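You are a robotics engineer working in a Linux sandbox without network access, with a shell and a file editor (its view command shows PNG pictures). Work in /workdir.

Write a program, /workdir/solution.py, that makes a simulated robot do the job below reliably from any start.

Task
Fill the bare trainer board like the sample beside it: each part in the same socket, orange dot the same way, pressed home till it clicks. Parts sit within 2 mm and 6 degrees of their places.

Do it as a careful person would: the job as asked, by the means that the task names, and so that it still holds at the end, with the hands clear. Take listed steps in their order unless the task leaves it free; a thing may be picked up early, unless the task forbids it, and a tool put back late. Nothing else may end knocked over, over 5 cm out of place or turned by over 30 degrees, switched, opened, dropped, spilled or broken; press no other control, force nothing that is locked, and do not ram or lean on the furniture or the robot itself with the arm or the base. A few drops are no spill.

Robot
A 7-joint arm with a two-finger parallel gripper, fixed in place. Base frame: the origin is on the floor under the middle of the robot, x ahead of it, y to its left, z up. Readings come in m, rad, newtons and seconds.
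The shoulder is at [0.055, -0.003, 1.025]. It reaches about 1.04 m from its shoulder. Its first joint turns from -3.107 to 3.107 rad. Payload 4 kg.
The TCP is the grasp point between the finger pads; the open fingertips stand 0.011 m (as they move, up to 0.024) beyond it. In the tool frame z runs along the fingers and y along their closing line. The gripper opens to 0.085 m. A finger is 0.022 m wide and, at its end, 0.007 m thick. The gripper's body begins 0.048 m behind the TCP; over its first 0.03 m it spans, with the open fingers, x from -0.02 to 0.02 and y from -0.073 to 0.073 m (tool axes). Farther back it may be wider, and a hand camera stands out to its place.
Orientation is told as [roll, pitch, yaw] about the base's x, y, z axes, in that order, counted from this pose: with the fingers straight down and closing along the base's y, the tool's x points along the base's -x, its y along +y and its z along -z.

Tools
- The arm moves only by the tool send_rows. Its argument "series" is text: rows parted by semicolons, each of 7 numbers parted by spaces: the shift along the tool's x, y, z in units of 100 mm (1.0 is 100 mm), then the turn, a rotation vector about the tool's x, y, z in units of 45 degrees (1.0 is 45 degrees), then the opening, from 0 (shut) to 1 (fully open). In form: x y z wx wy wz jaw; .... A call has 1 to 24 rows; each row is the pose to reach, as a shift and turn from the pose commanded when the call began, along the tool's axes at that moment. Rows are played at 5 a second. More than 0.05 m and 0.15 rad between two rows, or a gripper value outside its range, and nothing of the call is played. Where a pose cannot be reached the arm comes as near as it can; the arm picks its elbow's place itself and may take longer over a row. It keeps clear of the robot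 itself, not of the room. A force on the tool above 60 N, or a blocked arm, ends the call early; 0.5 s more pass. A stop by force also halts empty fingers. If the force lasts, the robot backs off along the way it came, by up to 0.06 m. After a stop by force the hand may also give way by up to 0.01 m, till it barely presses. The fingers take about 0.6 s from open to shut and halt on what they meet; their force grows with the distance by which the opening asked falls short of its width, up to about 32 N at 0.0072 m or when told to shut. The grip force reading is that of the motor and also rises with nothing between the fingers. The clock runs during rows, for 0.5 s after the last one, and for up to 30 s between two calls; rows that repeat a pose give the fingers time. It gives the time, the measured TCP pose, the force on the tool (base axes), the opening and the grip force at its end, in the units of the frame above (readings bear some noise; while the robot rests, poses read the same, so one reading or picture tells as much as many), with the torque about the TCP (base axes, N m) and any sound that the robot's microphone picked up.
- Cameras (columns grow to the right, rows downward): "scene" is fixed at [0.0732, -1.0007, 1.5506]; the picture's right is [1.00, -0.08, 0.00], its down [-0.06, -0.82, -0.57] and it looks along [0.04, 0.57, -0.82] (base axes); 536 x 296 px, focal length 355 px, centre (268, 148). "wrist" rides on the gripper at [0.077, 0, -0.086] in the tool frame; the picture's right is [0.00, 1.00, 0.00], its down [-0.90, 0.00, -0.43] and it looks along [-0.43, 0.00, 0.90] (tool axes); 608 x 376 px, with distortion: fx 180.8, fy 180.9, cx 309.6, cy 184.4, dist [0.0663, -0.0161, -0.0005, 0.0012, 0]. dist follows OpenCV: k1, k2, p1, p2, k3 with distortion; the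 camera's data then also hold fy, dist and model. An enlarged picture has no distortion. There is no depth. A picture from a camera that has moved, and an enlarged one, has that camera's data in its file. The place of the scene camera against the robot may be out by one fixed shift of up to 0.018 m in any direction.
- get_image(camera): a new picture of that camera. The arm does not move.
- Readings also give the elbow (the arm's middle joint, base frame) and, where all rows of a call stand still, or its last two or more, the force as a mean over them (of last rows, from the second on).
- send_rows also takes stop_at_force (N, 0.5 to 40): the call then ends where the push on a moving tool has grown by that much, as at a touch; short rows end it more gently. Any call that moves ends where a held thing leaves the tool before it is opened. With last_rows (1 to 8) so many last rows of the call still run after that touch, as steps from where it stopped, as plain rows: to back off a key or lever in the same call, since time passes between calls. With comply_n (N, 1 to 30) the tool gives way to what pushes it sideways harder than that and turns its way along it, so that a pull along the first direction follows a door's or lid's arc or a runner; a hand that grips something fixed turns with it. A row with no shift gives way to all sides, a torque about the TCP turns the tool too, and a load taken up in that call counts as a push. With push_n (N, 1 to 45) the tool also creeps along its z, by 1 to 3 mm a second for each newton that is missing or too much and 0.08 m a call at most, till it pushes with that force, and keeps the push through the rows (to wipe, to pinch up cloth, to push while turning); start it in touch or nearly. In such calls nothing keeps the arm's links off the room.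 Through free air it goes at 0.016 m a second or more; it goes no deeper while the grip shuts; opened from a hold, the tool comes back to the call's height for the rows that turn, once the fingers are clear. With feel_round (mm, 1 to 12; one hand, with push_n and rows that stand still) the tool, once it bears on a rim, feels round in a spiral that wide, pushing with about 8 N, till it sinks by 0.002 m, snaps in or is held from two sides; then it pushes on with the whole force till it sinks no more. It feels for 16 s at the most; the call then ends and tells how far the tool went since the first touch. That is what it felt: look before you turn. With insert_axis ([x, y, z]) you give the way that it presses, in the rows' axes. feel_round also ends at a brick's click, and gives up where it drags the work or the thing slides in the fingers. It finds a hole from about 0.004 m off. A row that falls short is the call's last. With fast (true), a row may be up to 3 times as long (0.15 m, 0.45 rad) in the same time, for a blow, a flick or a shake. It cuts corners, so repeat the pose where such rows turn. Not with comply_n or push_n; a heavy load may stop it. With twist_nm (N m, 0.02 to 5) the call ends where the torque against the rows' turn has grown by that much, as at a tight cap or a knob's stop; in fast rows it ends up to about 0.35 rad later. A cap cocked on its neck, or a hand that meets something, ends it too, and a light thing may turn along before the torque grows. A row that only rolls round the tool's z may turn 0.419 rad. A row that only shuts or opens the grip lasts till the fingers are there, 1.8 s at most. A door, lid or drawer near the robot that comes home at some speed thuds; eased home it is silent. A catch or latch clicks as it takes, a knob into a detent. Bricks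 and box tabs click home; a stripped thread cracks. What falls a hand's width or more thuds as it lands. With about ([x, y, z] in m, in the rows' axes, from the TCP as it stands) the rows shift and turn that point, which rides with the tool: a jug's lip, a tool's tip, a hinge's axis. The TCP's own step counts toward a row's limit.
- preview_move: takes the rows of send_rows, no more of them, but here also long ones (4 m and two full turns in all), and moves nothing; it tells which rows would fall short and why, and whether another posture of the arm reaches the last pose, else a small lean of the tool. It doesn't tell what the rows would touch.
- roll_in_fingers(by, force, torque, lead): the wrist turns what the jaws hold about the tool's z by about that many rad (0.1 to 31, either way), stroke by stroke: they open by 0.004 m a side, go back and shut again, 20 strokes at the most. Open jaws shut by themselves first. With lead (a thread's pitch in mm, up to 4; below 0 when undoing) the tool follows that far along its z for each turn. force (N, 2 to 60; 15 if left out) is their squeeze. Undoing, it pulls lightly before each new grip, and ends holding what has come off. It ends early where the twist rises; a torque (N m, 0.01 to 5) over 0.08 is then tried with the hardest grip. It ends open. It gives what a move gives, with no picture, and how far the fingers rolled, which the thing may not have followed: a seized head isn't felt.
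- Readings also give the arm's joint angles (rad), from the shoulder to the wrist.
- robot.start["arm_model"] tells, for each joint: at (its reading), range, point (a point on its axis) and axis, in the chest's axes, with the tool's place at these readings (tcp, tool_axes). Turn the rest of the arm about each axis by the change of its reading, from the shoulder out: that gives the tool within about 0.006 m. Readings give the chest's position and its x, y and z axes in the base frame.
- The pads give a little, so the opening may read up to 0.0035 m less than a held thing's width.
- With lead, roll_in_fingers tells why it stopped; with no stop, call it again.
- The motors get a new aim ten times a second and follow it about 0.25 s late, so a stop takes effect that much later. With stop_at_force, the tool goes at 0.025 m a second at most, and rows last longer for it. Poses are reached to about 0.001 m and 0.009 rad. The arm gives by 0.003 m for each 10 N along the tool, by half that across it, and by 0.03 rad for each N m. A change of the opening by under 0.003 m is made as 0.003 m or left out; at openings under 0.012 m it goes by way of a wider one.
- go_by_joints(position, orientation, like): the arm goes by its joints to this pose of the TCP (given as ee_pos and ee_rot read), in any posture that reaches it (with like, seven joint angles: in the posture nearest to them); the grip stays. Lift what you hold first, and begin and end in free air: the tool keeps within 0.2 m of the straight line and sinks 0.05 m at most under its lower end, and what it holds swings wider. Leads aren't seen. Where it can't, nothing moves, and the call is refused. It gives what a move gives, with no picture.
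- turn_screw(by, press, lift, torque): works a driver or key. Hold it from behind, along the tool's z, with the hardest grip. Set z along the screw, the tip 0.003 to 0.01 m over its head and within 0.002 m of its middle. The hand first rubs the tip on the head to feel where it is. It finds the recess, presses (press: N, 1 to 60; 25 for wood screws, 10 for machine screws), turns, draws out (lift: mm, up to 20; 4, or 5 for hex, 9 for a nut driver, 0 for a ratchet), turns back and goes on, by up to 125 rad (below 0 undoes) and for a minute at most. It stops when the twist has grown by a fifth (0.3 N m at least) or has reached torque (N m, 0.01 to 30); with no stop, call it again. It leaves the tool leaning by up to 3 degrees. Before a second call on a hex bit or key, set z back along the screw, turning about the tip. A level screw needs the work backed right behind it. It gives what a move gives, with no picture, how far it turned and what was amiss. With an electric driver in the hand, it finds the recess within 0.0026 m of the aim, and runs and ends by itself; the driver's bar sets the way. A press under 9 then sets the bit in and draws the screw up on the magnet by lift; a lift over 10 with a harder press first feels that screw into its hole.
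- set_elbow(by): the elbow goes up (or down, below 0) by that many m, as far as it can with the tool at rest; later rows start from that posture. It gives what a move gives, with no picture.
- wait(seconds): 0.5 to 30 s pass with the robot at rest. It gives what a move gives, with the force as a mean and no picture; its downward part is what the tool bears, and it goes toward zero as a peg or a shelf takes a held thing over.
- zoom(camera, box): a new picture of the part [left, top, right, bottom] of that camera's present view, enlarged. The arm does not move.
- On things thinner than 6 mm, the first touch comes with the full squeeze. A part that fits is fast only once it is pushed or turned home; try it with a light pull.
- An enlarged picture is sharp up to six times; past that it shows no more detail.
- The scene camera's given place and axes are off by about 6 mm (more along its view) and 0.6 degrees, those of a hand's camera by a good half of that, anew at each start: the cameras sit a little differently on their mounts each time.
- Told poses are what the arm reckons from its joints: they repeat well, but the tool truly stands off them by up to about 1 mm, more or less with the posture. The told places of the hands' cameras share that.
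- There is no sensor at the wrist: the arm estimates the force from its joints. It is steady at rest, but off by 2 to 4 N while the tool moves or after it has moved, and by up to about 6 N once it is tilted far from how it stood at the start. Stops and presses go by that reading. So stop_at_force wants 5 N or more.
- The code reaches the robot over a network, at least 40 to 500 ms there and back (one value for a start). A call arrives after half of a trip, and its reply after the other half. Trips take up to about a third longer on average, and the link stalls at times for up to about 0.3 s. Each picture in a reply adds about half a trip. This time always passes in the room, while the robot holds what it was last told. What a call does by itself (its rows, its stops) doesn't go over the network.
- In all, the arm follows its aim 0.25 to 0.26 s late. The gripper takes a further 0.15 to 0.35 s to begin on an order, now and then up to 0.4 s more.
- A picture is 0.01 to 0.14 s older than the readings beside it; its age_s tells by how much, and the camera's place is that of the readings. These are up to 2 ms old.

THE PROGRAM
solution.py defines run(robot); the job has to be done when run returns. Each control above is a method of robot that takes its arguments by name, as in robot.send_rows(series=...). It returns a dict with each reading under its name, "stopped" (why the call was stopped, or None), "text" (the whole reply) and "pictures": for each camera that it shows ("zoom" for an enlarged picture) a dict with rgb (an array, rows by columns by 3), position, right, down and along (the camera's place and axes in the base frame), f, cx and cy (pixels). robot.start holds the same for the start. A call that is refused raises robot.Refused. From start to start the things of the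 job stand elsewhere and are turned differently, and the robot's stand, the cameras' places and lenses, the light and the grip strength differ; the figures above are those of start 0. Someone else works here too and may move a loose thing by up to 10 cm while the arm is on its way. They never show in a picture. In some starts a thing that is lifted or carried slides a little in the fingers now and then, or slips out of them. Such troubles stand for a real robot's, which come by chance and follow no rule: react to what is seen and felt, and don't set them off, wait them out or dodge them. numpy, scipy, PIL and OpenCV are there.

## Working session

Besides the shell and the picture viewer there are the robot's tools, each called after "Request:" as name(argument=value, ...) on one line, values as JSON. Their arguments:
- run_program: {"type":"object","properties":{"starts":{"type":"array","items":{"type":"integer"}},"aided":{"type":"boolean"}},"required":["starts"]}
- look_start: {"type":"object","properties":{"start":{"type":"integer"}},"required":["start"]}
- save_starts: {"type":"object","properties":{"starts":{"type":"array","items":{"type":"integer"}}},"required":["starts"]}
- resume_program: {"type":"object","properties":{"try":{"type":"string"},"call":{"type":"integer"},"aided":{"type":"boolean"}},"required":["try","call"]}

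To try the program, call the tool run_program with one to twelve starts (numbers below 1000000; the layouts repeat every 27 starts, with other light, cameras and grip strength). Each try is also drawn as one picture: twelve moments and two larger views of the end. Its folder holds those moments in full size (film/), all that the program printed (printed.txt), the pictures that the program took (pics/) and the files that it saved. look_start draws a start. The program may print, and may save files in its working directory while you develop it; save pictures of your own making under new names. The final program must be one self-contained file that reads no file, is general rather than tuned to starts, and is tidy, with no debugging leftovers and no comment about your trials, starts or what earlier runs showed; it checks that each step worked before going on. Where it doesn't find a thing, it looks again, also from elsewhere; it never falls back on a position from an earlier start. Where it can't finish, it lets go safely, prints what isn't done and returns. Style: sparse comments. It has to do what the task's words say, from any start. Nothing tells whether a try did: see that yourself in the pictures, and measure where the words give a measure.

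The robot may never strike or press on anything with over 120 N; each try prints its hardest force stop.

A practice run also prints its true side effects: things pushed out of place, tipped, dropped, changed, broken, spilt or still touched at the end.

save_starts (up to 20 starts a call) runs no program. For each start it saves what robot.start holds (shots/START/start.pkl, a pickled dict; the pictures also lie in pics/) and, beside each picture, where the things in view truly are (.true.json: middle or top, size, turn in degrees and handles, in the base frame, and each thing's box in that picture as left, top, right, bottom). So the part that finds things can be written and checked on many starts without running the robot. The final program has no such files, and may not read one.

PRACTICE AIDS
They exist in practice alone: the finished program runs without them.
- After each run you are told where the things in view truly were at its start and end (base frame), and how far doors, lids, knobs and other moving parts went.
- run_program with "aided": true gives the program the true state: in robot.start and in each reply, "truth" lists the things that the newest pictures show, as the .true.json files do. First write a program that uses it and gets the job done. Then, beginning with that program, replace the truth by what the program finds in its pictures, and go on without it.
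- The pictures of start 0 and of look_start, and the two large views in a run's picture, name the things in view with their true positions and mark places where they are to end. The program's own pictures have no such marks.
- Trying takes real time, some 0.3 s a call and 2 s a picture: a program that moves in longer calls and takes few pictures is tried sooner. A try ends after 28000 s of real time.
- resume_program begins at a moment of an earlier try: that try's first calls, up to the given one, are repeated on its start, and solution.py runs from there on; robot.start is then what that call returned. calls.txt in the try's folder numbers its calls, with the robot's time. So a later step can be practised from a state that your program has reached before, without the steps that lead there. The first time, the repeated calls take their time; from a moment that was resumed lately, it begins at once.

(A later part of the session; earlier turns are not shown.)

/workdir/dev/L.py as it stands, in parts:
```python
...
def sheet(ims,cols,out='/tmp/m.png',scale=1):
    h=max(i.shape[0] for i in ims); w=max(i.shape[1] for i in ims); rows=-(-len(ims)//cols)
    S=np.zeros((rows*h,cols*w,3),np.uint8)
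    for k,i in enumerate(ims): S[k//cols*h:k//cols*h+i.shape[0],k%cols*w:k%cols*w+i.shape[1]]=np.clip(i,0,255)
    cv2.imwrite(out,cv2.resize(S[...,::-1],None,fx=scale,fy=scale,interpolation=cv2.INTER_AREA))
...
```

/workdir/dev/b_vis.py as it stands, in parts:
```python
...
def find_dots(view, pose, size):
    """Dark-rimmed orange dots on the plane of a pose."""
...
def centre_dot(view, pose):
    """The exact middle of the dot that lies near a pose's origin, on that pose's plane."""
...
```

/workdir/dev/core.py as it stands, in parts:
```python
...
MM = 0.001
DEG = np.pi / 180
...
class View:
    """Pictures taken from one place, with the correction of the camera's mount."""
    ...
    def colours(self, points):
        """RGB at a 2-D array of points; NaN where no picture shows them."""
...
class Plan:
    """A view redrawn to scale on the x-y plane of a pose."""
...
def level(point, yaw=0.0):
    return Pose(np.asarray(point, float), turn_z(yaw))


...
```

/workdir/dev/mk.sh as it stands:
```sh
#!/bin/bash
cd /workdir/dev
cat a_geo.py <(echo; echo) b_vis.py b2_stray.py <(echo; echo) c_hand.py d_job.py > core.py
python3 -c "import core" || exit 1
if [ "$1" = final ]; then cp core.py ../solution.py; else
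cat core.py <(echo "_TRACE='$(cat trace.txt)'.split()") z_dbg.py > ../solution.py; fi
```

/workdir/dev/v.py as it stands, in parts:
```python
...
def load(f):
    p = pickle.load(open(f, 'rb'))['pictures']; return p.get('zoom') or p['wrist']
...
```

Request:
run_program(starts=[14,15,16,17,18,19,20,21,22,23])

```text
start 14: the program ran to its end; ended at 593 s after 461 calls; force stops 0; side effects: none; picture: runs/019_start14/film.png
truly, at the start (base frame, m): white ceramic chip middle [0.171, -0.475, 0.766], turned 30.0 degrees; purple boot chip middle [0.242, -0.473, 0.766], turned 51.0 degrees; black carrier chip middle [0.167, -0.585, 0.766], turned 80.0 degrees; battery module middle [0.256, -0.523, 0.767], turned 39.0 degrees; lamp bar middle [0.146, -0.686, 0.767], turned 82.0 degrees; clock oscillator middle [0.255, -0.394, 0.767], turned -64.0 degrees; switch block middle [0.362, -0.548, 0.767], turned -68.0 degrees; tape relay middle [0.14, -0.387, 0.767], turned -28.0 degrees; digit display middle [0.252, -0.578, 0.767], turned 108.0 degrees; digit display middle [0.322, -0.557, 0.767], turned 165.0 degrees
truly, at the end (base frame, m): white ceramic chip middle [0.173, -0.459, 0.784], turned 130.0 degrees; purple boot chip middle [0.146, -0.436, 0.784], turned 130.0 degrees; black carrier chip middle [0.122, -0.411, 0.784], turned 130.0 degrees; battery module middle [0.094, -0.39, 0.785], turned 129.0 degrees; lamp bar middle [0.123, -0.366, 0.785], turned 130.0 degrees; clock oscillator middle [0.222, -0.424, 0.785], turned 130.0 degrees; switch block middle [0.204, -0.403, 0.785], turned 130.0 degrees; tape relay middle [0.187, -0.383, 0.785], turned 130.0 degrees; digit display middle [0.151, -0.34, 0.785], turned 129.0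 degrees; digit display middle [0.169, -0.361, 0.785], turned 129.0 degrees; bare trainer board middle [0.158, -0.404, 0.771], turned 130.0 degrees; debug probe middle [0.346, -0.628, 0.764], turned 180.0 degrees; flux brush middle [0.04, -0.619, 0.766], turned -180.0 degrees; finished sample board middle [-0.133, -0.465, 0.776], turned 174.0 degrees; red power plug middle [0.255, -0.73, 0.764], turned -180.0 degrees; cream debug wire middle [0.431, -0.686, 0.782]
truly, parts that move: supply output key slides from 0 (shut) to 2 (open) mm: -0 at the start, -0 to -0 on the way, -0 at the end; voltage dial turns from 0 (shut) to 270 (open) degrees: 0 at the start, 0 to 0 on the way, 0 at the end
Trying again: the white chip has moved
Trying again: the switch block is not in its socket
Trying again: the switch block is no longer where it was
Done: all parts are in place and have clicked home.

start 15: the program ran to its end; ended at 400 s after 324 calls; force stops 0; side effects: none; picture: runs/019_start15/film.png
truly, at the start (base frame, m): white ceramic chip middle [0.175, -0.533, 0.766], turned 112.0 degrees; purple boot chip middle [0.222, -0.456, 0.766], turned -115.0 degrees; black carrier chip middle [0.377, -0.611, 0.766], turned -69.0 degrees; battery module middle [0.33, -0.542, 0.767], turned -138.0 degrees; lamp bar middle [0.167, -0.613, 0.767], turned -151.0 degrees; clock oscillator middle [0.016, -0.444, 0.767], turned 112.0 degrees; switch block middle [0.19, -0.742, 0.767], turned -78.0 degrees; tape relay middle [0.253, -0.538, 0.767], turned 53.0 degrees; digit display middle [0.176, -0.471, 0.767], turned -145.0 degrees; digit display middle [0.188, -0.684, 0.767], turned 178.0 degrees; bare trainer board middle [0.04, -0.535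, 0.771], turned 180.0 degrees
truly, at the end (base frame, m): white ceramic chip middle [0.092, -0.559, 0.784], turned 180.0 degrees; purple boot chip middle [0.057, -0.565, 0.784], turned 180.0 degrees; black carrier chip middle [0.022, -0.567, 0.784], turned 180.0 degrees; battery module middle [-0.012, -0.575, 0.785], turned 180.0 degrees; lamp bar middle [-0.012, -0.537, 0.785], turned 180.0 degrees; clock oscillator middle [0.096, -0.499, 0.785], turned 180.0 degrees; switch block middle [0.069, -0.499, 0.785], turned 180.0 degrees; tape relay middle [0.042, -0.499, 0.785], turned 179.0 degrees; digit display middle [-0.014, -0.499, 0.785], turned 180.0 degrees; digit display middle [0.014, -0.499, 0.785], turned 180.0 degrees; bare trainer board middle [0.04, -0.535, 0.771], turned -180.0 degrees; flux brush middle [0.04, -0.669, 0.766], turned 180.0 degrees; finished sample board middle [-0.141, -0.532, 0.776], turned 172.0 degrees; dead logic chip middle [-0.07, -0.695, 0.768], turned 175.0 degrees; dead logic chip middle [-0.09, -0.697, 0.768], turned -179.0 degrees; scrap tray middle [-0.09, -0.695, 0.77], turned 180.0 degrees
Done: all parts are in place and have clicked home.

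start 16: the program ran to its end; ended at 584 s after 335 calls; force stops 0; side effects: none; picture: runs/019_start16/film.png
truly, at the start (base frame, m): white ceramic chip middle [0.177, -0.476, 0.766], turned -66.0 degrees; purple boot chip middle [0.247, -0.733, 0.766], turned -115.0 degrees; black carrier chip middle [0.321, -0.445, 0.766], turned -30.0 degrees; battery module middle [0.181, -0.636, 0.767], turned 156.0 degrees; lamp bar middle [0.101, -0.617, 0.767], turned -49.0 degrees; clock oscillator middle [0.235, -0.491, 0.767], turned 152.0 degrees; switch block middle [0.177, -0.517, 0.767], turned -92.0 degrees; tape relay middle [0.214, -0.561, 0.767], turned 48.0 degrees; digit display middle [0.1, -0.566, 0.767], turned 15.0 degrees; digit display middle [0.255, -0.528, 0.767], turned -112.0 degrees; bare trainer board middle [-0.01, -0.535, 0.771], turned 180.0 degrees; flux brush middle [-0.01, -0.669, 0.766], turned 180.0 degrees; finished sample board middle [-0.205, -0.537, 0.776], turned 179.0 degrees; dead logic chip middle [-0.12, -0.695, 0.768], turned 175.0 degrees; dead logic chip middle [-0.14, -0.697, 0.768], turned -179.0 degrees; scrap tray middle [-0.14, -0.695, 0.77], turned 180.0 degrees
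truly, at the end (base frame, m): white ceramic chip middle [0.042, -0.559, 0.784], turned -180.0 degrees; purple boot chip middle [0.007, -0.565, 0.784], turned 180.0 degrees; black carrier chip middle [-0.028, -0.567, 0.784], turned 180.0 degrees; battery module middle [-0.062, -0.576, 0.785], turned -180.0 degrees; lamp bar middle [-0.062, -0.538, 0.785], turned -180.0 degrees; clock oscillator middle [0.046, -0.499, 0.785], turned 180.0 degrees; switch block middle [0.019, -0.499, 0.785], turned -180.0 degrees; tape relay middle [-0.008, -0.499, 0.785], turned 180.0 degrees; digit display middle [-0.064, -0.5, 0.785], turned 180.0 degrees; digit display middle [-0.036, -0.499, 0.785], turned 180.0 degrees; bare trainer board middle [-0.01, -0.535, 0.771], turned -180.0 degrees; flux brush middle [-0.01, -0.669, 0.766], turned 180.0 degrees; finished sample board middle [-0.205, -0.537, 0.776], turned 179.0 degrees; scrap tray middle [-0.14, -0.695, 0.77], turned 180.0 degrees; glass dish middle [-0.24, -0.71, 0.772], turned 180.0 degrees; adapter board middle [-0.18, -0.78, 0.765], turned -172.0 degrees
Done: all parts are in place and have clicked home.

start 17: the program ran to its end; ended at 490 s after 336 calls; force stops 0; side effects: none; picture: runs/019_start17/film.png
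truly, at the start (base frame, m): white ceramic chip middle [0.32, -0.591, 0.766], turned 177.0 degrees; purple boot chip middle [0.372, -0.494, 0.766], turned -14.0 degrees; black carrier chip middle [0.398, -0.65, 0.766], turned 97.0 degrees; battery module middle [0.311, -0.501, 0.767], turned 102.0 degrees; lamp bar middle [0.189, -0.705, 0.767], turned 121.0 degrees; clock oscillator middle [0.268, -0.681, 0.767], turned -39.0 degrees; switch block middle [0.478, -0.566, 0.767], turned -43.0 degrees; tape relay middle [0.241, -0.435, 0.767], turned 40.0 degrees; digit display middle [0.264, -0.485, 0.767], turned 63.0 degrees; digit display middle [0.185, -0.437, 0.767], turned -118.0 degrees; bare trainer board middle [0.14, -0.535, 0.771], turned 180.0 degrees
truly, at the end (base frame, m): white ceramic chip middle [0.192, -0.559, 0.784], turned 180.0 degrees; purple boot chip middle [0.157, -0.565, 0.784], turned 180.0 degrees; black carrier chip middle [0.122, -0.567, 0.784], turned 180.0 degrees; battery module middle [0.088, -0.575, 0.785], turned -180.0 degrees; lamp bar middle [0.088, -0.537, 0.785], turned -179.0 degrees; clock oscillator middle [0.196, -0.499, 0.785], turned -180.0 degrees; switch block middle [0.169, -0.499, 0.785], turned -180.0 degrees; tape relay middle [0.142, -0.499, 0.785], turned -180.0 degrees; digit display middle [0.086, -0.499, 0.785], turned -180.0 degrees; digit display middle [0.114, -0.499, 0.785], turned -180.0 degrees; bare trainer board middle [0.14, -0.535, 0.771], turned -180.0 degrees; flux brush middle [0.14, -0.669, 0.766], turned -180.0 degrees; finished sample board middle [-0.046, -0.545, 0.776], turned 172.0 degrees; scrap tray middle [0.01, -0.695, 0.77], turned 180.0 degrees; glass dish middle [-0.09,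 -0.71, 0.772], turned 180.0 degrees; adapter board middle [-0.03, -0.78, 0.765], turned -172.0 degrees
Done: all parts are in place and have clicked home.

start 18: the program ran to its end; ended at 509 s after 337 calls; force stops 0; side effects: none; picture: runs/019_start18/film.png
truly, at the start (base frame, m): white ceramic chip middle [0.667, -0.257, 0.766], turned -140.0 degrees; purple boot chip middle [0.467, -0.318, 0.766], turned 35.0 degrees; black carrier chip middle [0.508, -0.226, 0.766], turned 60.0 degrees; battery module middle [0.654, -0.463, 0.767], turned -102.0 degrees; lamp bar middle [0.632, -0.357, 0.767], turned -30.0 degrees; clock oscillator middle [0.561, -0.189, 0.767], turned -135.0 degrees; switch block middle [0.335, -0.359, 0.767], turned 100.0 degrees; tape relay middle [0.52, -0.312, 0.767], turned 178.0 degrees; digit display middle [0.56, -0.1, 0.767], turned 85.0 degrees; digit display middle [0.506, -0.368, 0.767], turned 146.0 degrees
truly, at the end (base frame, m): white ceramic chip middle [0.461, -0.401, 0.784], turned -135.0 degrees; purple boot chip middle [0.44, -0.43, 0.784], turned -135.0 degrees; black carrier chip middle [0.417, -0.456, 0.784], turned -135.0 degrees; battery module middle [0.398, -0.486, 0.785], turned -135.0 degrees; lamp bar middle [0.371, -0.459, 0.785], turned -135.0 degrees; clock oscillator middle [0.421, -0.356, 0.785], turned -135.0 degrees; switch block middle [0.402, -0.375, 0.785], turned -135.0 degrees; tape relay middle [0.383, -0.394, 0.785], turned -135.0 degrees; digit display middle [0.363, -0.414, 0.785], turned -135.0 degrees; digit display middle [0.343, -0.434, 0.785], turned -135.0 degrees; bare trainer board middle [0.407, -0.421, 0.771], turned -135.0 degrees;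 flux brush middle [0.501, -0.515, 0.766], turned -135.0 degrees; finished sample board middle [0.28, -0.547, 0.776], turned -139.0 degrees; scrap tray middle [0.428, -0.626, 0.77], turned -135.0 degrees; glass dish middle [0.368, -0.707, 0.772], turned -135.0 degrees; adapter board middle [0.46, -0.714, 0.765], turned -127.0 degrees
Trying again: the switch block has moved
Done: all parts are in place and have clicked home.

start 19: the program ran to its end; ended at 444 s after 326 calls; force stops 0; side effects: none; picture: runs/019_start19/film.png
truly, at the start (base frame, m): white ceramic chip middle [0.241, -0.576, 0.766], turned -99.0 degrees; purple boot chip middle [0.315, -0.407, 0.766], turned 84.0 degrees; black carrier chip middle [0.184, -0.691, 0.766], turned -7.0 degrees; battery module middle [0.121, -0.504, 0.767], turned 38.0 degrees; lamp bar middle [0.146, -0.638, 0.767], turned 111.0 degrees; clock oscillator middle [0.157, -0.573, 0.767], turned 28.0 degrees; switch block middle [0.051, -0.58, 0.767], turned 27.0 degrees; tape relay middle [0.206, -0.481, 0.767], turned 118.0 degrees; digit display middle [0.328, -0.492, 0.767], turned -169.0 degrees; digit display middle [0.265, -0.491, 0.767], turned -159.0 degrees; finished sample board middle [-0.191, -0.457, 0.776], turned 180.0 degrees; bare trainer board middle [-0.01, -0.485, 0.771], turned 180.0 degrees; flux brush middle [-0.01, -0.619, 0.766], turned -180.0 degrees; dead logic chip middle [-0.12, -0.645, 0.768], turned 175.0 degrees; dead logic chip middle [-0.14, -0.647, 0.768], turned -179.0 degrees; scrap tray middle [-0.14, -0.645, 0.77], turned 180.0 degrees
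truly, at the end (base frame, m): white ceramic chip middle [0.042, -0.509, 0.784], turned -180.0 degrees; purple boot chip middle [0.007, -0.515, 0.784], turned -180.0 degrees; black carrier chip middle [-0.028, -0.517, 0.784], turned -180.0 degrees; battery module middle [-0.062, -0.525, 0.785], turned 180.0 degrees; lamp bar middle [-0.062, -0.487, 0.785], turned 180.0 degrees; clock oscillator middle [0.046, -0.449, 0.785], turned -180.0 degrees; switch block middle [0.019, -0.449, 0.785], turned 180.0 degrees; tape relay middle [-0.008, -0.449, 0.785], turned 180.0 degrees; digit display middle [-0.064, -0.449, 0.785], turned 180.0 degrees; digit display middle [-0.036, -0.449, 0.785], turned 180.0 degrees; bare trainer board middle [-0.01, -0.485, 0.771], turned -180.0 degrees; flux brush middle [-0.01, -0.619, 0.766], turned -180.0 degrees; finished sample board middle [-0.191, -0.457, 0.776], turned 180.0 degrees; glass dish middle [-0.24, -0.66, 0.772], turned 180.0 degrees; red power plug middle [0.205, -0.73, 0.764], turned -180.0 degrees; debug probe middle [0.296, -0.628, 0.764], turned 180.0 degrees
truly, parts that move: voltage dial turns from 0 (shut) to 270 (open) degrees: 0 at the start, 0 to 0 on the way, 0 at the end
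Done: all parts are in place and have clicked home.

start 20: the program ran to its end; ended at 422 s after 321 calls; force stops 0; side effects: none; picture: runs/019_start20/film.png
truly, at the start (base frame, m): white ceramic chip middle [0.34, -0.489, 0.766], turned 110.0 degrees; purple boot chip middle [0.309, -0.582, 0.766], turned 132.0 degrees; black carrier chip middle [0.413, -0.464, 0.766], turned 138.0 degrees; battery module middle [0.496, -0.445, 0.767], turned -56.0 degrees; lamp bar middle [0.446, -0.587, 0.767], turned -150.0 degrees; clock oscillator middle [0.155, -0.441, 0.767], turned 101.0 degrees; switch block middle [0.384, -0.597, 0.767], turned -166.0 degrees; tape relay middle [0.34, -0.713, 0.767], turned 135.0 degrees; digit display middle [0.247, -0.441, 0.767], turned 79.0 degrees; digit display middle [0.299, -0.446, 0.767], turned 76.0 degrees; finished sample board middle [0.013, -0.527, 0.776], turned 174.0 degrees; bare trainer board middle [0.19, -0.535, 0.771], turned 180.0 degrees; flux brush middle [0.19, -0.669, 0.766], turned 180.0 degrees; dead logic chip middle [0.08, -0.695, 0.768], turned 175.0 degrees; dead logic chip middle [0.06, -0.697, 0.768], turned -179.0 degrees; scrap tray middle [0.06, -0.695, 0.77], turned 180.0 degrees
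truly, at the end (base frame, m): white ceramic chip middle [0.242, -0.559, 0.784], turned 180.0 degrees; purple boot chip middle [0.207, -0.565, 0.784], turned 180.0 degrees; black carrier chip middle [0.172, -0.567, 0.784], turned 180.0 degrees; battery module middle [0.138, -0.575, 0.785], turned 180.0 degrees; lamp bar middle [0.138, -0.537, 0.785], turned 180.0 degrees; clock oscillator middle [0.246, -0.499, 0.785], turned 180.0 degrees; switch block middle [0.219, -0.499, 0.785], turned 180.0 degrees; tape relay middle [0.192, -0.499, 0.785], turned 180.0 degrees; digit display middle [0.136, -0.499, 0.785], turned -180.0 degrees; digit display middle [0.164, -0.499, 0.785], turned 180.0 degrees; bare trainer board middle [0.19, -0.535, 0.771], turned -180.0 degrees; flux brush middle [0.19, -0.669, 0.766], turned 180.0 degrees; finished sample board middle [0.013, -0.527, 0.776], turned 174.0 degrees; scrap tray middle [0.06, -0.695, 0.77], turned 180.0 degrees; glass dish middle [-0.04, -0.71, 0.772], turned 180.0 degrees; adapter board middle [0.02, -0.78, 0.765], turned -172.0 degrees
truly, parts that move: supply output key slides from 0 (shut) to 2 (open) mm: -0 at the start, -0 to -0 on the way, -0 at the end
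Done: all parts are in place and have clicked home.

start 21: the program ran to its end; ended at 448 s after 356 calls; force stops 0; side effects: none; picture: runs/019_start21/film.png
truly, at the start (base frame, m): white ceramic chip middle [0.197, -0.611, 0.766], turned 163.0 degrees; purple boot chip middle [0.239, -0.538, 0.766], turned -38.0 degrees; black carrier chip middle [0.309, -0.521, 0.766], turned 109.0 degrees; battery module middle [0.151, -0.555, 0.767], turned 171.0 degrees; lamp bar middle [0.277, -0.661, 0.767], turned -169.0 degrees; clock oscillator middle [0.257, -0.584, 0.767], turned 174.0 degrees; switch block middle [0.262, -0.473, 0.767], turned -11.0 degrees; tape relay middle [0.23, -0.67, 0.767], turned -83.0 degrees; digit display middle [0.383, -0.495, 0.767], turned 150.0 degrees; digit display middle [0.188, -0.54, 0.767], turned -57.0 degrees; bare trainer board middle [0.04, -0.535, 0.771], turned 180.0 degrees; finished sample board middle [-0.147, -0.535, 0.776], turned -176.0 degrees; flux brush middle [0.04, -0.669, 0.766], turned 180.0 degrees
truly, at the end (base frame, m): white ceramic chip middle [0.092, -0.558, 0.784], turned 180.0 degrees; purple boot chip middle [0.057, -0.565, 0.784], turned -180.0 degrees; black carrier chip middle [0.022, -0.567, 0.784], turned -180.0 degrees; battery module middle [-0.012, -0.575, 0.785], turned -180.0 degrees; lamp bar middle [-0.012, -0.537, 0.785], turned -180.0 degrees; clock oscillator middle [0.095, -0.498, 0.785], turned -180.0 degrees; switch block middle [0.068, -0.498, 0.785], turned 180.0 degrees; tape relay middle [0.041, -0.499, 0.785], turned 180.0 degrees; digit display middle [-0.015, -0.499, 0.785], turned -180.0 degrees; digit display middle [0.013, -0.499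, 0.785], turned -180.0 degrees; bare trainer board middle [0.04, -0.535, 0.771], turned -180.0 degrees; flux brush middle [0.04, -0.669, 0.766], turned 180.0 degrees; finished sample board middle [-0.147, -0.535, 0.776], turned -176.0 degrees; dead logic chip middle [-0.09, -0.697, 0.768], turned -179.0 degrees; scrap tray middle [-0.09, -0.695, 0.77], turned 180.0 degrees; dead logic chip middle [-0.11, -0.699, 0.768], turned -173.0 degrees
Trying again: the arm was stopped: the part slipped out
Done: all parts are in place and have clicked home.

start 22: the program ran to its end; ended at 532 s after 322 calls; force stops 0; side effects: none; picture: runs/019_start22/film.png
truly, at the start (base frame, m): white ceramic chip middle [0.181, -0.579, 0.766], turned 24.0 degrees; purple boot chip middle [0.151, -0.487, 0.766], turned -63.0 degrees; black carrier chip middle [0.108, -0.388, 0.766], turned 121.0 degrees; battery module middle [0.231, -0.644, 0.767], turned -103.0 degrees; lamp bar middle [0.282, -0.569, 0.767], turned 144.0 degrees; clock oscillator middle [0.204, -0.473, 0.767], turned -39.0 degrees; switch block middle [0.254, -0.41, 0.767], turned 162.0 degrees; tape relay middle [0.148, -0.668, 0.767], turned -149.0 degrees; digit display middle [0.237, -0.544, 0.767], turned -147.0 degrees; digit display middle [0.315, -0.444, 0.767], turned 130.0 degrees; finished sample board middle [-0.15, -0.473, 0.776], turned 178.0 degrees; bare trainer board middle [0.04, -0.485, 0.771], turned 180.0 degrees; dead logic chip middle [-0.11, -0.649, 0.768], turned -173.0 degrees; dead logic chip middle [-0.09, -0.647, 0.768], turned -179.0 degrees; scrap tray middle [-0.09, -0.645, 0.77], turned 180.0 degrees; dead logic chip middle [-0.07, -0.645, 0.768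], turned 175.0 degrees
truly, at the end (base frame, m): white ceramic chip middle [0.092, -0.509, 0.784], turned -180.0 degrees; purple boot chip middle [0.057, -0.515, 0.784], turned -179.0 degrees; black carrier chip middle [0.022, -0.517, 0.784], turned -179.0 degrees; battery module middle [-0.012, -0.525, 0.785], turned -179.0 degrees; lamp bar middle [-0.012, -0.487, 0.785], turned -180.0 degrees; clock oscillator middle [0.096, -0.449, 0.785], turned -180.0 degrees; switch block middle [0.069, -0.449, 0.785], turned -179.0 degrees; tape relay middle [0.042, -0.449, 0.785], turned -180.0 degrees; digit display middle [0.014, -0.449, 0.785], turned -179.0 degrees; digit display middle [-0.014, -0.449, 0.785], turned -179.0 degrees; bare trainer board middle [0.04, -0.485, 0.771], turned -180.0 degrees; flux brush middle [0.04, -0.619, 0.766], turned -180.0 degrees; finished sample board middle [-0.15, -0.473, 0.776], turned 178.0 degrees; dead logic chip middle [-0.07, -0.645, 0.768], turned 175.0 degrees; dead logic chip middle [-0.09, -0.647, 0.768], turned -179.0 degrees; scrap tray middle [-0.09, -0.645, 0.77], turned 180.0 degrees
Done: all parts are in place and have clicked home.

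start 23: the program ran to its end; ended at 404 s after 327 calls; force stops 0; side effects: none; picture: runs/019_start23/film.png
truly, at the start (base frame, m): white ceramic chip middle [0.318, -0.424, 0.766], turned -118.0 degrees; purple boot chip middle [0.298, -0.548, 0.766], turned 104.0 degrees; black carrier chip middle [0.222, -0.564, 0.766], turned 97.0 degrees; battery module middle [0.206, -0.399, 0.767], turned 96.0 degrees; lamp bar middle [0.24, -0.648, 0.767], turned 36.0 degrees; clock oscillator middle [0.147, -0.359, 0.767], turned 92.0 degrees; switch block middle [0.207, -0.445, 0.767], turned 161.0 degrees; tape relay middle [0.257, -0.463, 0.767], turned 96.0 degrees; digit display middle [0.2, -0.604, 0.767], turned -172.0 degrees; digit display middle [0.34, -0.375, 0.767], turned -100.0 degrees
truly, at the end (base frame, m): white ceramic chip middle [0.142, -0.509, 0.784], turned 180.0 degrees; purple boot chip middle [0.107, -0.515, 0.784], turned 180.0 degrees; black carrier chip middle [0.072, -0.517, 0.784], turned 179.0 degrees; battery module middle [0.038, -0.525, 0.785], turned 179.0 degrees; lamp bar middle [0.038, -0.487, 0.785], turned 180.0 degrees; clock oscillator middle [0.146, -0.449, 0.785], turned 179.0 degrees; switch block middle [0.119, -0.449, 0.785], turned 179.0 degrees; tape relay middle [0.092, -0.449, 0.785], turned 180.0 degrees; digit display middle [0.036, -0.449, 0.785], turned 179.0 degrees; digit display middle [0.064, -0.449, 0.785], turned 179.0 degrees; bare trainer board middle [0.09, -0.485, 0.771], turned 180.0 degrees; flux brush middle [0.09, -0.619, 0.766], turned 180.0 degrees; finished sample board middle [-0.084, -0.473, 0.776], turned 179.0 degrees; scrap tray middle [-0.04, -0.645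, 0.77], turned 180.0 degrees; debug probe middle [0.396, -0.628, 0.764], turned 180.0 degrees
Done: all parts are in place and have clicked home.
```

View /workdir/runs/019_start14/film.png

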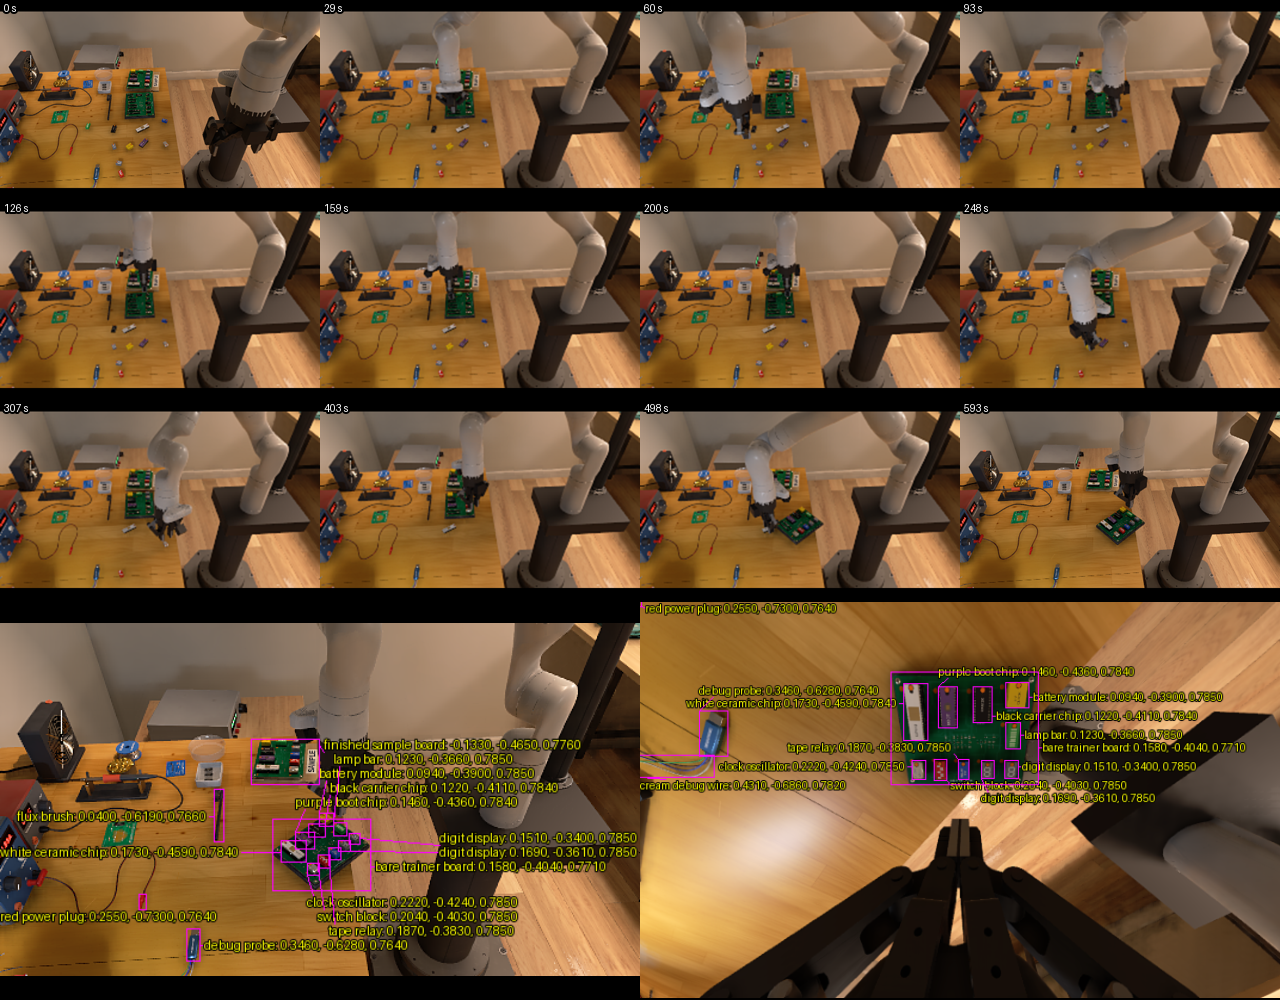

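```bash
cd /workdir/runs/019_start14; ls | head; ls pics | wc -l; ls pics | tail -5; tail -3 calls.txt; cat pics/$(ls pics | grep json | tail -1) | head -c 700
```

```text
calls.txt
film
film.png
pics
printed.txt
solution.py
396
503_zoom.png
504_zoom.json
504_zoom.png
505_zoom.json
505_zoom.png
459 591.5 s zoom
460 591.6 s zoom
461 592.9 s send_rows
{"position": [0.1347, -0.4261, 0.9612], "right": [-0.6332, 0.774, -0.0004], "down": [0.6992, 0.5722, 0.4287], "along": [0.3319, 0.2711, -0.9035], "f": 902.1, "cx": 68.7, "cy": 249.8, "age_s": 0.048}
```

```bash
cd /workdir/runs/019_start14; awk '$2>=385 && $2<=470' calls.txt | tr '\n' ';' | sed 's/ s send_rows/ r/g; s/ s zoom/ z/g' | cut -c1-1500; echo; ls pics | grep png | tr '\n' ' ' | cut -c1-200; python3 - <<'E'
import json,glob
calls=[l.split() for l in open('calls.txt')]
z=[c for c in calls if c[-1] in('zoom','get_image')]
fs=sorted(glob.glob('pics/*.json')); print(len(z),len(fs))
fs=fs[-len(z):]
for c,f in zip(z,fs):
    if 385<=float(c[1])<=440: print(c[:2],f,json.load(open(f))['position'])
E
```

```text
304 386.1 r;305 387.0 r;306 387.1 z;307 388.1 r;308 389.6 r;309 391.4 r;310 392.5 r;311 394.7 r;312 395.8 r;313 395.9 z;314 398.5 r;315 398.5 z;316 402.9 r;317 402.9 z;318 408.1 r;319 408.2 z;320 408.2 z;321 409.9 r;322 410.0 z;323 410.1 z;324 415.6 r;325 416.9 r;326 416.9 z;327 417.0 z;328 418.8 r;329 418.9 z;330 418.9 z;331 424.5 r;332 425.9 r;333 425.9 z;334 427.7 r;335 427.8 z;336 433.2 r;337 434.5 r;338 434.6 z;339 436.2 r;340 436.2 z;341 438.2 z;342 443.4 r;343 443.5 z;344 447.9 r;345 447.9 z;346 452.7 r;347 452.7 z;348 452.8 z;349 455.9 r;350 456.8 r;351 458.8 r;352 460.5 r;353 461.4 r;354 464.1 r;355 465.0 r;356 466.2 r;357 468.6 r;358 469.6 r;

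000_scene.png 000_wrist.png 002_wrist.png 005_zoom.png 006_zoom.png 007_zoom.png 008_zoom.png 012_zoom.png 013_zoom.png 014_zoom.png 015_zoom.png 018_zoom.png 019_zoom.png 020_zoom.png 021_zoom.png 02
196 198
['306', '387.1'] pics/343_zoom.json [0.0693, -0.5238, 0.9007]
['313', '395.9'] pics/350_zoom.json [0.0687, -0.5231, 0.9246]
['315', '398.5'] pics/352_zoom.json [0.0905, -0.4671, 0.9313]
['317', '402.9'] pics/355_zoom.json [0.0478, -0.4683, 0.9322]
['319', '408.2'] pics/357_zoom.json [0.1471, -0.5159, 1.0107]
['320', '408.2'] pics/358_zoom.json [0.1472, -0.5158, 1.0107]
['322', '410.0'] pics/360_zoom.json [0.1446, -0.3745, 1.0109]
['323', '410.1'] pics/361_zoom.json [0.1446, -0.3746, 1.011]
['326', '416.9'] pics/364_zoom.json [-0.0099, -0.3796, 1.0105]
['327', '417.0'] pics/365_zoom.json [-0.0099, -0.3797, 1.0105]
['329', '418.9'] pics/367_zoom.json [-0.006, -0.5182, 1.0112]
['330', '418.9'] pics/368_zoom.json [-0.0059, -0.5181, 1.0112]
['333', '425.9'] pics/372_zoom.json [0.1474, -0.5156, 0.9415]
['335', '427.8'] pics/374_zoom.json [0.144, -0.3746, 0.9421]
['338', '434.6'] pics/377_zoom.json [-0.0094, -0.3795, 0.9411]
['340', '436.2'] pics/379_zoom.json [-0.0054, -0.5188, 0.9413]
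['341', '438.2'] pics/380_zoom.json [-0.0055, -0.5186, 0.9412]
```

```bash
cd /workdir/runs/019_start14; cat > /workdir/dev/t16.py <<'E'
import json,glob,sys,cv2,numpy as np,os
r,t0,t1=sys.argv[1],float(sys.argv[2]),float(sys.argv[3]); os.chdir('/workdir/runs/'+r)
calls=[l.split() for l in open('calls.txt')]
z=[c for c in calls if c[-1] in('zoom','get_image')]
fs=sorted(glob.glob('pics/*.json'))[-len(z):]
ims=[]
for c,f in zip(z,fs):
    if t0<=float(c[1])<=t1:
        im=cv2.resize(cv2.imread(f[:-4]+'png'),(304,188),interpolation=cv2.INTER_AREA); cv2.putText(im,'%s %ss'%tuple(c[:2]),(3,14),0,0.5,(0,255,255),1); ims.append(im)
ims=ims[::int(sys.argv[4]) if len(sys.argv)>4 else 1]
cols=5; ims+=[ims[0]*0]*(-len(ims)%cols)
cv2.imwrite('/tmp/m.png',np.vstack([np.hstack(ims[i:i+cols]) for i in range(0,len(ims),cols)]))
E
python3 /workdir/dev/t16.py 019_start14 380 485; awk '$2>=468 && $2<=500' calls.txt | tr '\n' ';' | sed 's/ s send_rows/ r/g; s/ s zoom/ z/g'
```

```text
357 468.6 r;358 469.6 r;359 472.5 r;360 472.6 z;361 476.1 r;362 476.1 z;363 476.2 z;364 476.3 z;365 476.4 z;366 476.4 z;367 476.5 z;368 491.5 r;369 493.4 r;370 494.4 r;371 494.4 z;372 494.5 z;373 495.6 r;374 497.5 r;375 499.3 r;376 499.3 z;377 499.4 z;
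```

View /tmp/m.png

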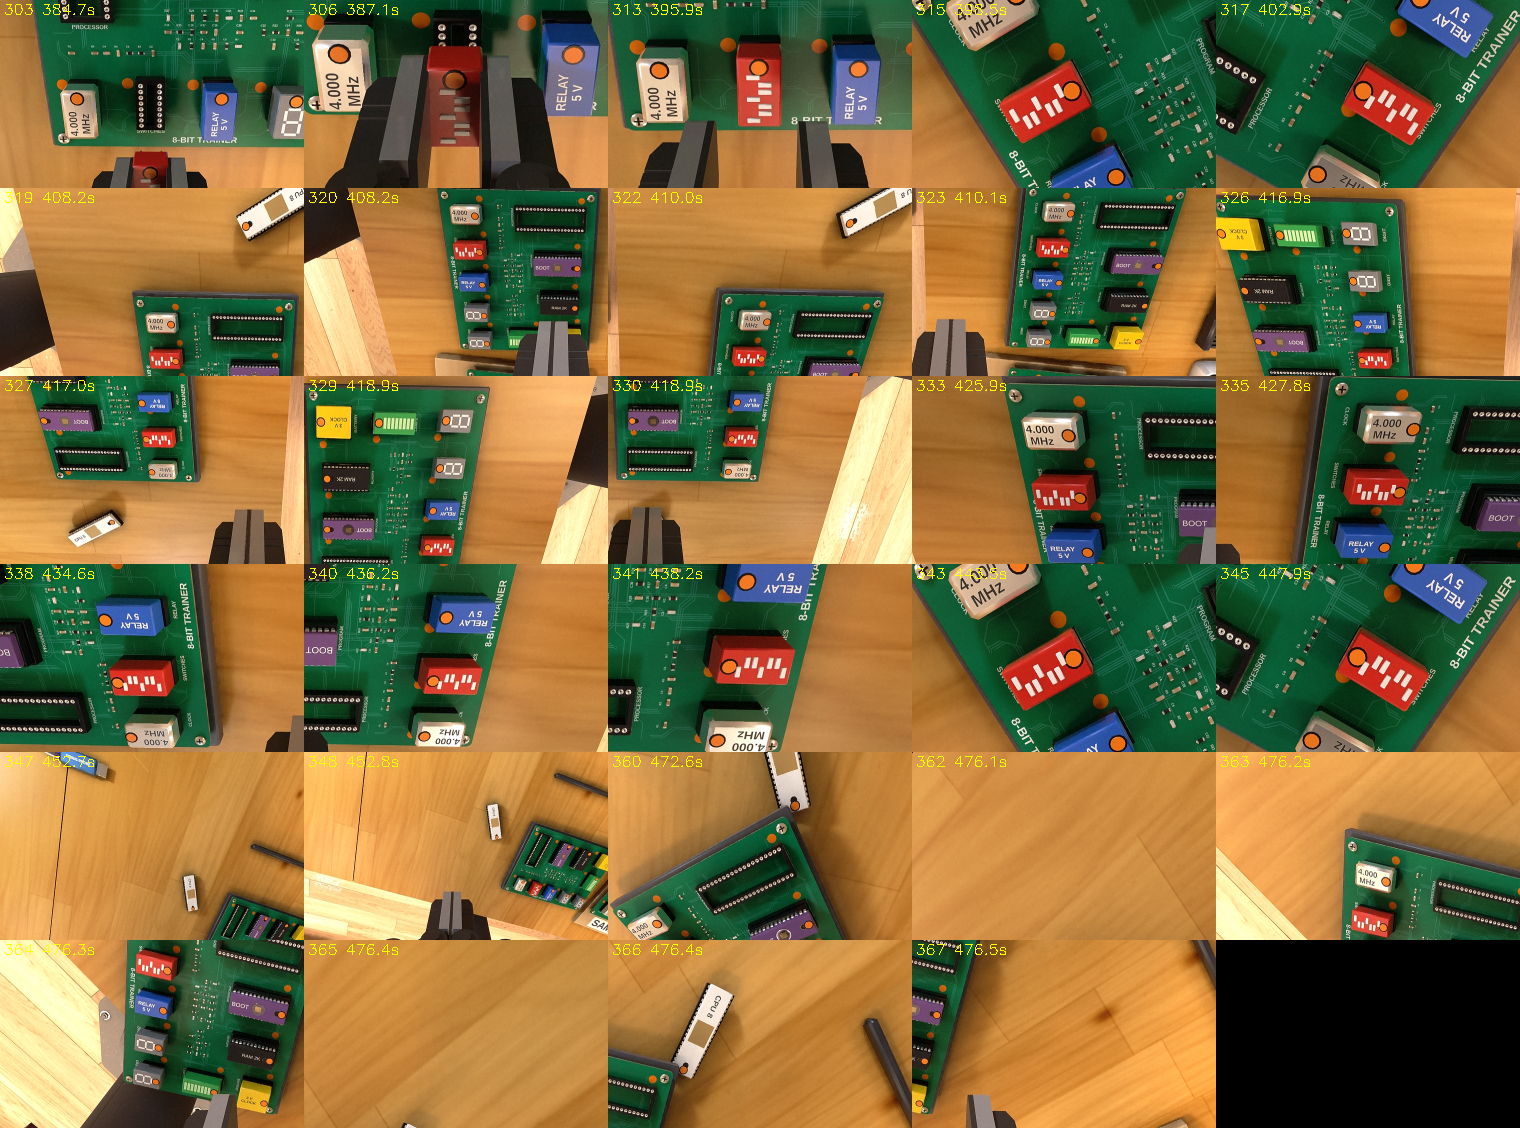

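```bash
cd /workdir/dev; cat > t17.py <<'E'
from L import *
import json
def P(r,n):
    d=json.load(open(f'../runs/{r}/pics/{n:03d}_zoom.json')); d['rgb']=cv2.imread(f'../runs/{r}/pics/{n:03d}_zoom.png')[...,::-1]; return View([d])
ims=[]
for n in (350,352,355):
    v=P('019_start14',n); pose=level([0.069,-0.457,0.7915])
    dots=find_dots(v,pose,0.03); print(n,dots*1e3)
    for d in dots:
        pose=level(d); pl=Plan(v,pose,0.009,0.00003); ims.append(pl.rgb)
        print(centre_dot(v,pose))
        angles = np.arange(48) * 7.5 * DEG
        spokes = np.stack([np.cos(angles), np.sin(angles), 0 * angles], -1); radii = np.arange(1.2, 3.1, 0.04) * MM
        c=v.colours(pose(spokes[:, None] * radii[:, None])); print(np.median(c,axis=0)[::4].T.round())
sheet(ims,6)
E
python3 t17.py
```

```text
350 [[  80.84 -463.26  791.5 ]
 [  77.31 -457.55  791.5 ]
 [  72.65 -456.19  791.5 ]]
[ 0.08 -0.46  0.79]
[[149. 149. 149. 149. 144. 119.  59.  28.  21.  22.  23.  24.]
 [ 66.  66.  67.  67.  68.  72.  55.  52.  55.  56.  58.  58.]
 [ 10.   9.   8.   8.  15.  23.  15.  21.  25.  26.  28.  29.]]
None
[[212. 212. 211. 209. 191. 179. 158. 117. 107. 104. 105. 105.]
 [ 69.  68.  65.  65.  63.  56.  39.  33.  34.  30.  31.  34.]
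 [ 55.  56.  50.  49.  47.  46.  31.  24.  21.  16.  15.  17.]]
[ 0.07 -0.46  0.79]
[[248. 247. 247. 247. 243. 228. 119.  58.  57.  82. 167. 197.]
 [125. 124. 124. 125. 126. 131.  62.  31.  35.  27.  68.  72.]
 [ 40.  39.  39.  39.  45.  59.  27.  14.  25.  18.  56.  56.]]
352 [[  80.4  -455.48  791.5 ]
 [  69.74 -454.1   791.5 ]]
[ 0.08 -0.46  0.79]
[[155. 155. 155. 152. 150. 136.  63.  18.  10.   9.   9.   9.]
 [ 68.  69.  70.  68.  67.  76.  57.  51.  56.  55.  54.  54.]
 [  2.   3.   2.   3.   4.  18.  14.  18.  26.  27.  27.  26.]]
[ 0.07 -0.45  0.79]
[[236. 237. 237. 237. 234. 233. 121.  29.  29.  72. 165. 191.]
 [112. 113. 113. 113. 113. 124.  55.   8.  10.  13.  47.  38.]
 [ 20.  20.  20.  21.  22.  48.  20.   2.   6.   9.  38.  28.]]
355 [[  78.22 -460.78  791.5 ]
 [  71.74 -459.8   791.5 ]]
[ 0.08 -0.46  0.79]
[[179. 181. 179. 174. 153. 134.  70.  23.   9.   7.   7.   7.]
 [ 66.  63.  61.  59.  59.  61.  53.  50.  51.  51.  52.  53.]
 [  4.   4.   3.  17.  26.  22.  25.  29.  28.  29.  28.  28.]]
[ 0.07 -0.46  0.79]
[[237. 238. 238. 238. 236. 232. 116.  32.  32.  71. 173. 196.]
 [115. 115. 116. 116. 116. 123.  50.  11.  11.  13.  53.  43.]
 [ 24.  25.  25.  25.  27.  47.  20.   4.   8.  10.  43.  30.]]
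```

View /tmp/m.png

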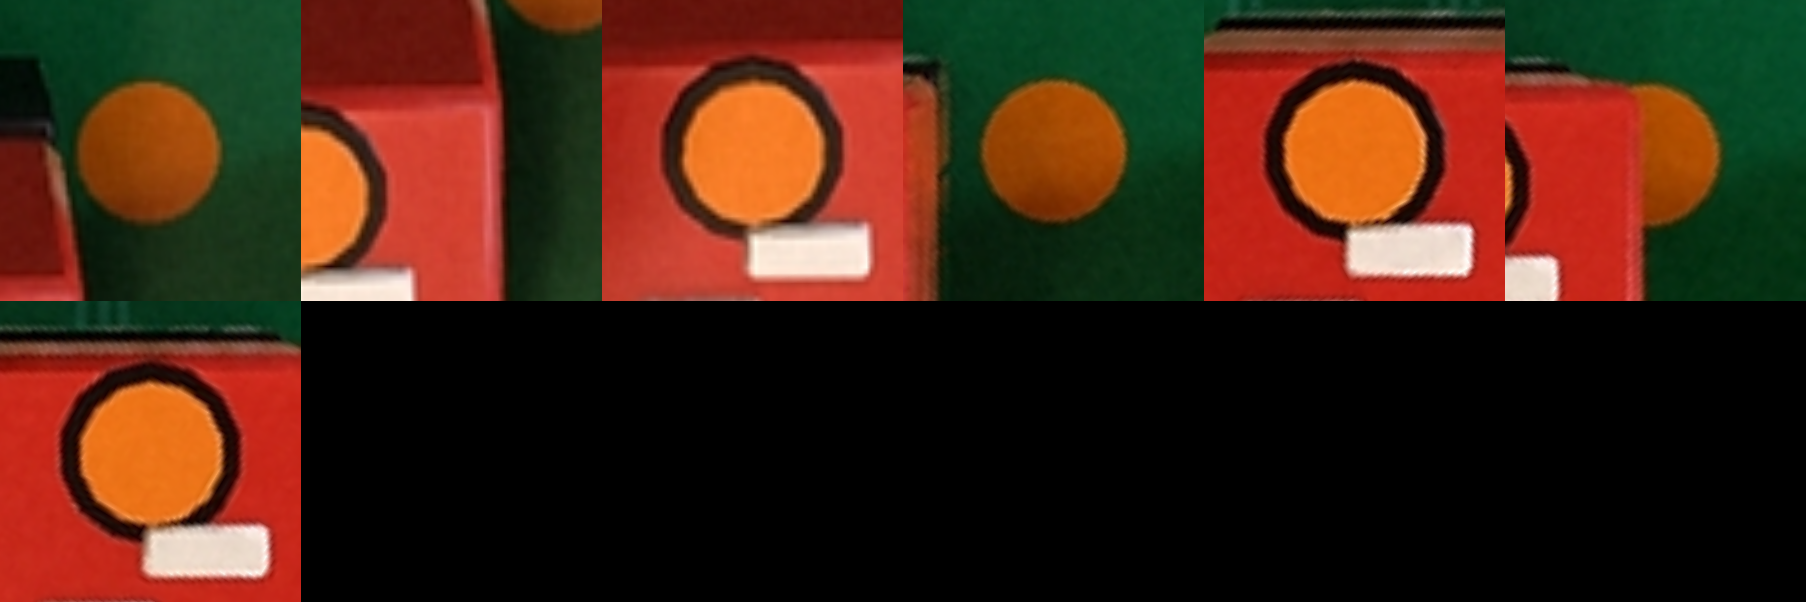

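```bash
cd /workdir/dev; ./mk.sh; tail -c 300 ../solution.py
```

```text
rd.R), parts=[(p.kind.name, p.pose.p, p.pose.R) for p in j.parts]), open('fit%03d.pkl' % ev[0].view.n, 'wb'))
    return part
_lg = Job.let_go
def _let_go(self, w):
    log('letgo joints', np.round(_S.get('q'), 2).tolist(), 'tool', _fmt(self.hand.measured)); return _lg(self, w)
Job.let_go = _let_go
```

Request:
run_program(starts=[14], aided=true)

```text
start 14: the program ran to its end; ended at 414 s after 337 calls; force stops 0; side effects: none; picture: runs/020_start14/film.png
truly, at the start (base frame, m): white ceramic chip middle [0.171, -0.475, 0.766], turned 30.0 degrees; purple boot chip middle [0.242, -0.473, 0.766], turned 51.0 degrees; black carrier chip middle [0.167, -0.585, 0.766], turned 80.0 degrees; battery module middle [0.256, -0.523, 0.767], turned 39.0 degrees; lamp bar middle [0.146, -0.686, 0.767], turned 82.0 degrees; clock oscillator middle [0.255, -0.394, 0.767], turned -64.0 degrees; switch block middle [0.362, -0.548, 0.767], turned -68.0 degrees; tape relay middle [0.14, -0.387, 0.767], turned -28.0 degrees; digit display middle [0.252, -0.578, 0.767], turned 108.0 degrees; digit display middle [0.322, -0.557, 0.767], turned 165.0 degrees
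truly, at the end (base frame, m): white ceramic chip middle [0.092, -0.509, 0.784], turned 180.0 degrees; purple boot chip middle [0.057, -0.515, 0.784], turned 180.0 degrees; black carrier chip middle [0.022, -0.517, 0.784], turned 180.0 degrees; battery module middle [-0.012, -0.525, 0.785], turned -180.0 degrees; lamp bar middle [-0.012, -0.487, 0.785], turned -180.0 degrees; clock oscillator middle [0.096, -0.449, 0.785], turned 180.0 degrees; switch block middle [0.069, -0.449, 0.785], turned -180.0 degrees; tape relay middle [0.042, -0.449, 0.785], turned -180.0 degrees; digit display middle [-0.014, -0.449, 0.785], turned 180.0 degrees; digit display middle [0.014, -0.449, 0.785], turned 180.0 degrees; bare trainer board middle [0.04, -0.485, 0.771], turned -180.0 degrees; finished sample board middle [-0.133, -0.465, 0.776], turned 174.0 degrees; flux brush middle [0.04, -0.619, 0.766], turned -180.0 degrees; scrap tray middle [-0.09, -0.645, 0.77], turned 180.0 degrees; glass dish middle [-0.19, -0.66, 0.772], turned 180.0 degrees; adapter board middle [-0.13, -0.73, 0.765], turned -172.0 degrees
truly, parts that move: supply output key slides from 0 (shut) to 2 (open) mm: -0 at the start, -0 to -0 on the way, -0 at the end; voltage dial turns from 0 (shut) to 270 (open) degrees: 0 at the start, 0 to 0 on the way, 0 at the end
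Done: all parts are in place and have clicked home.
```

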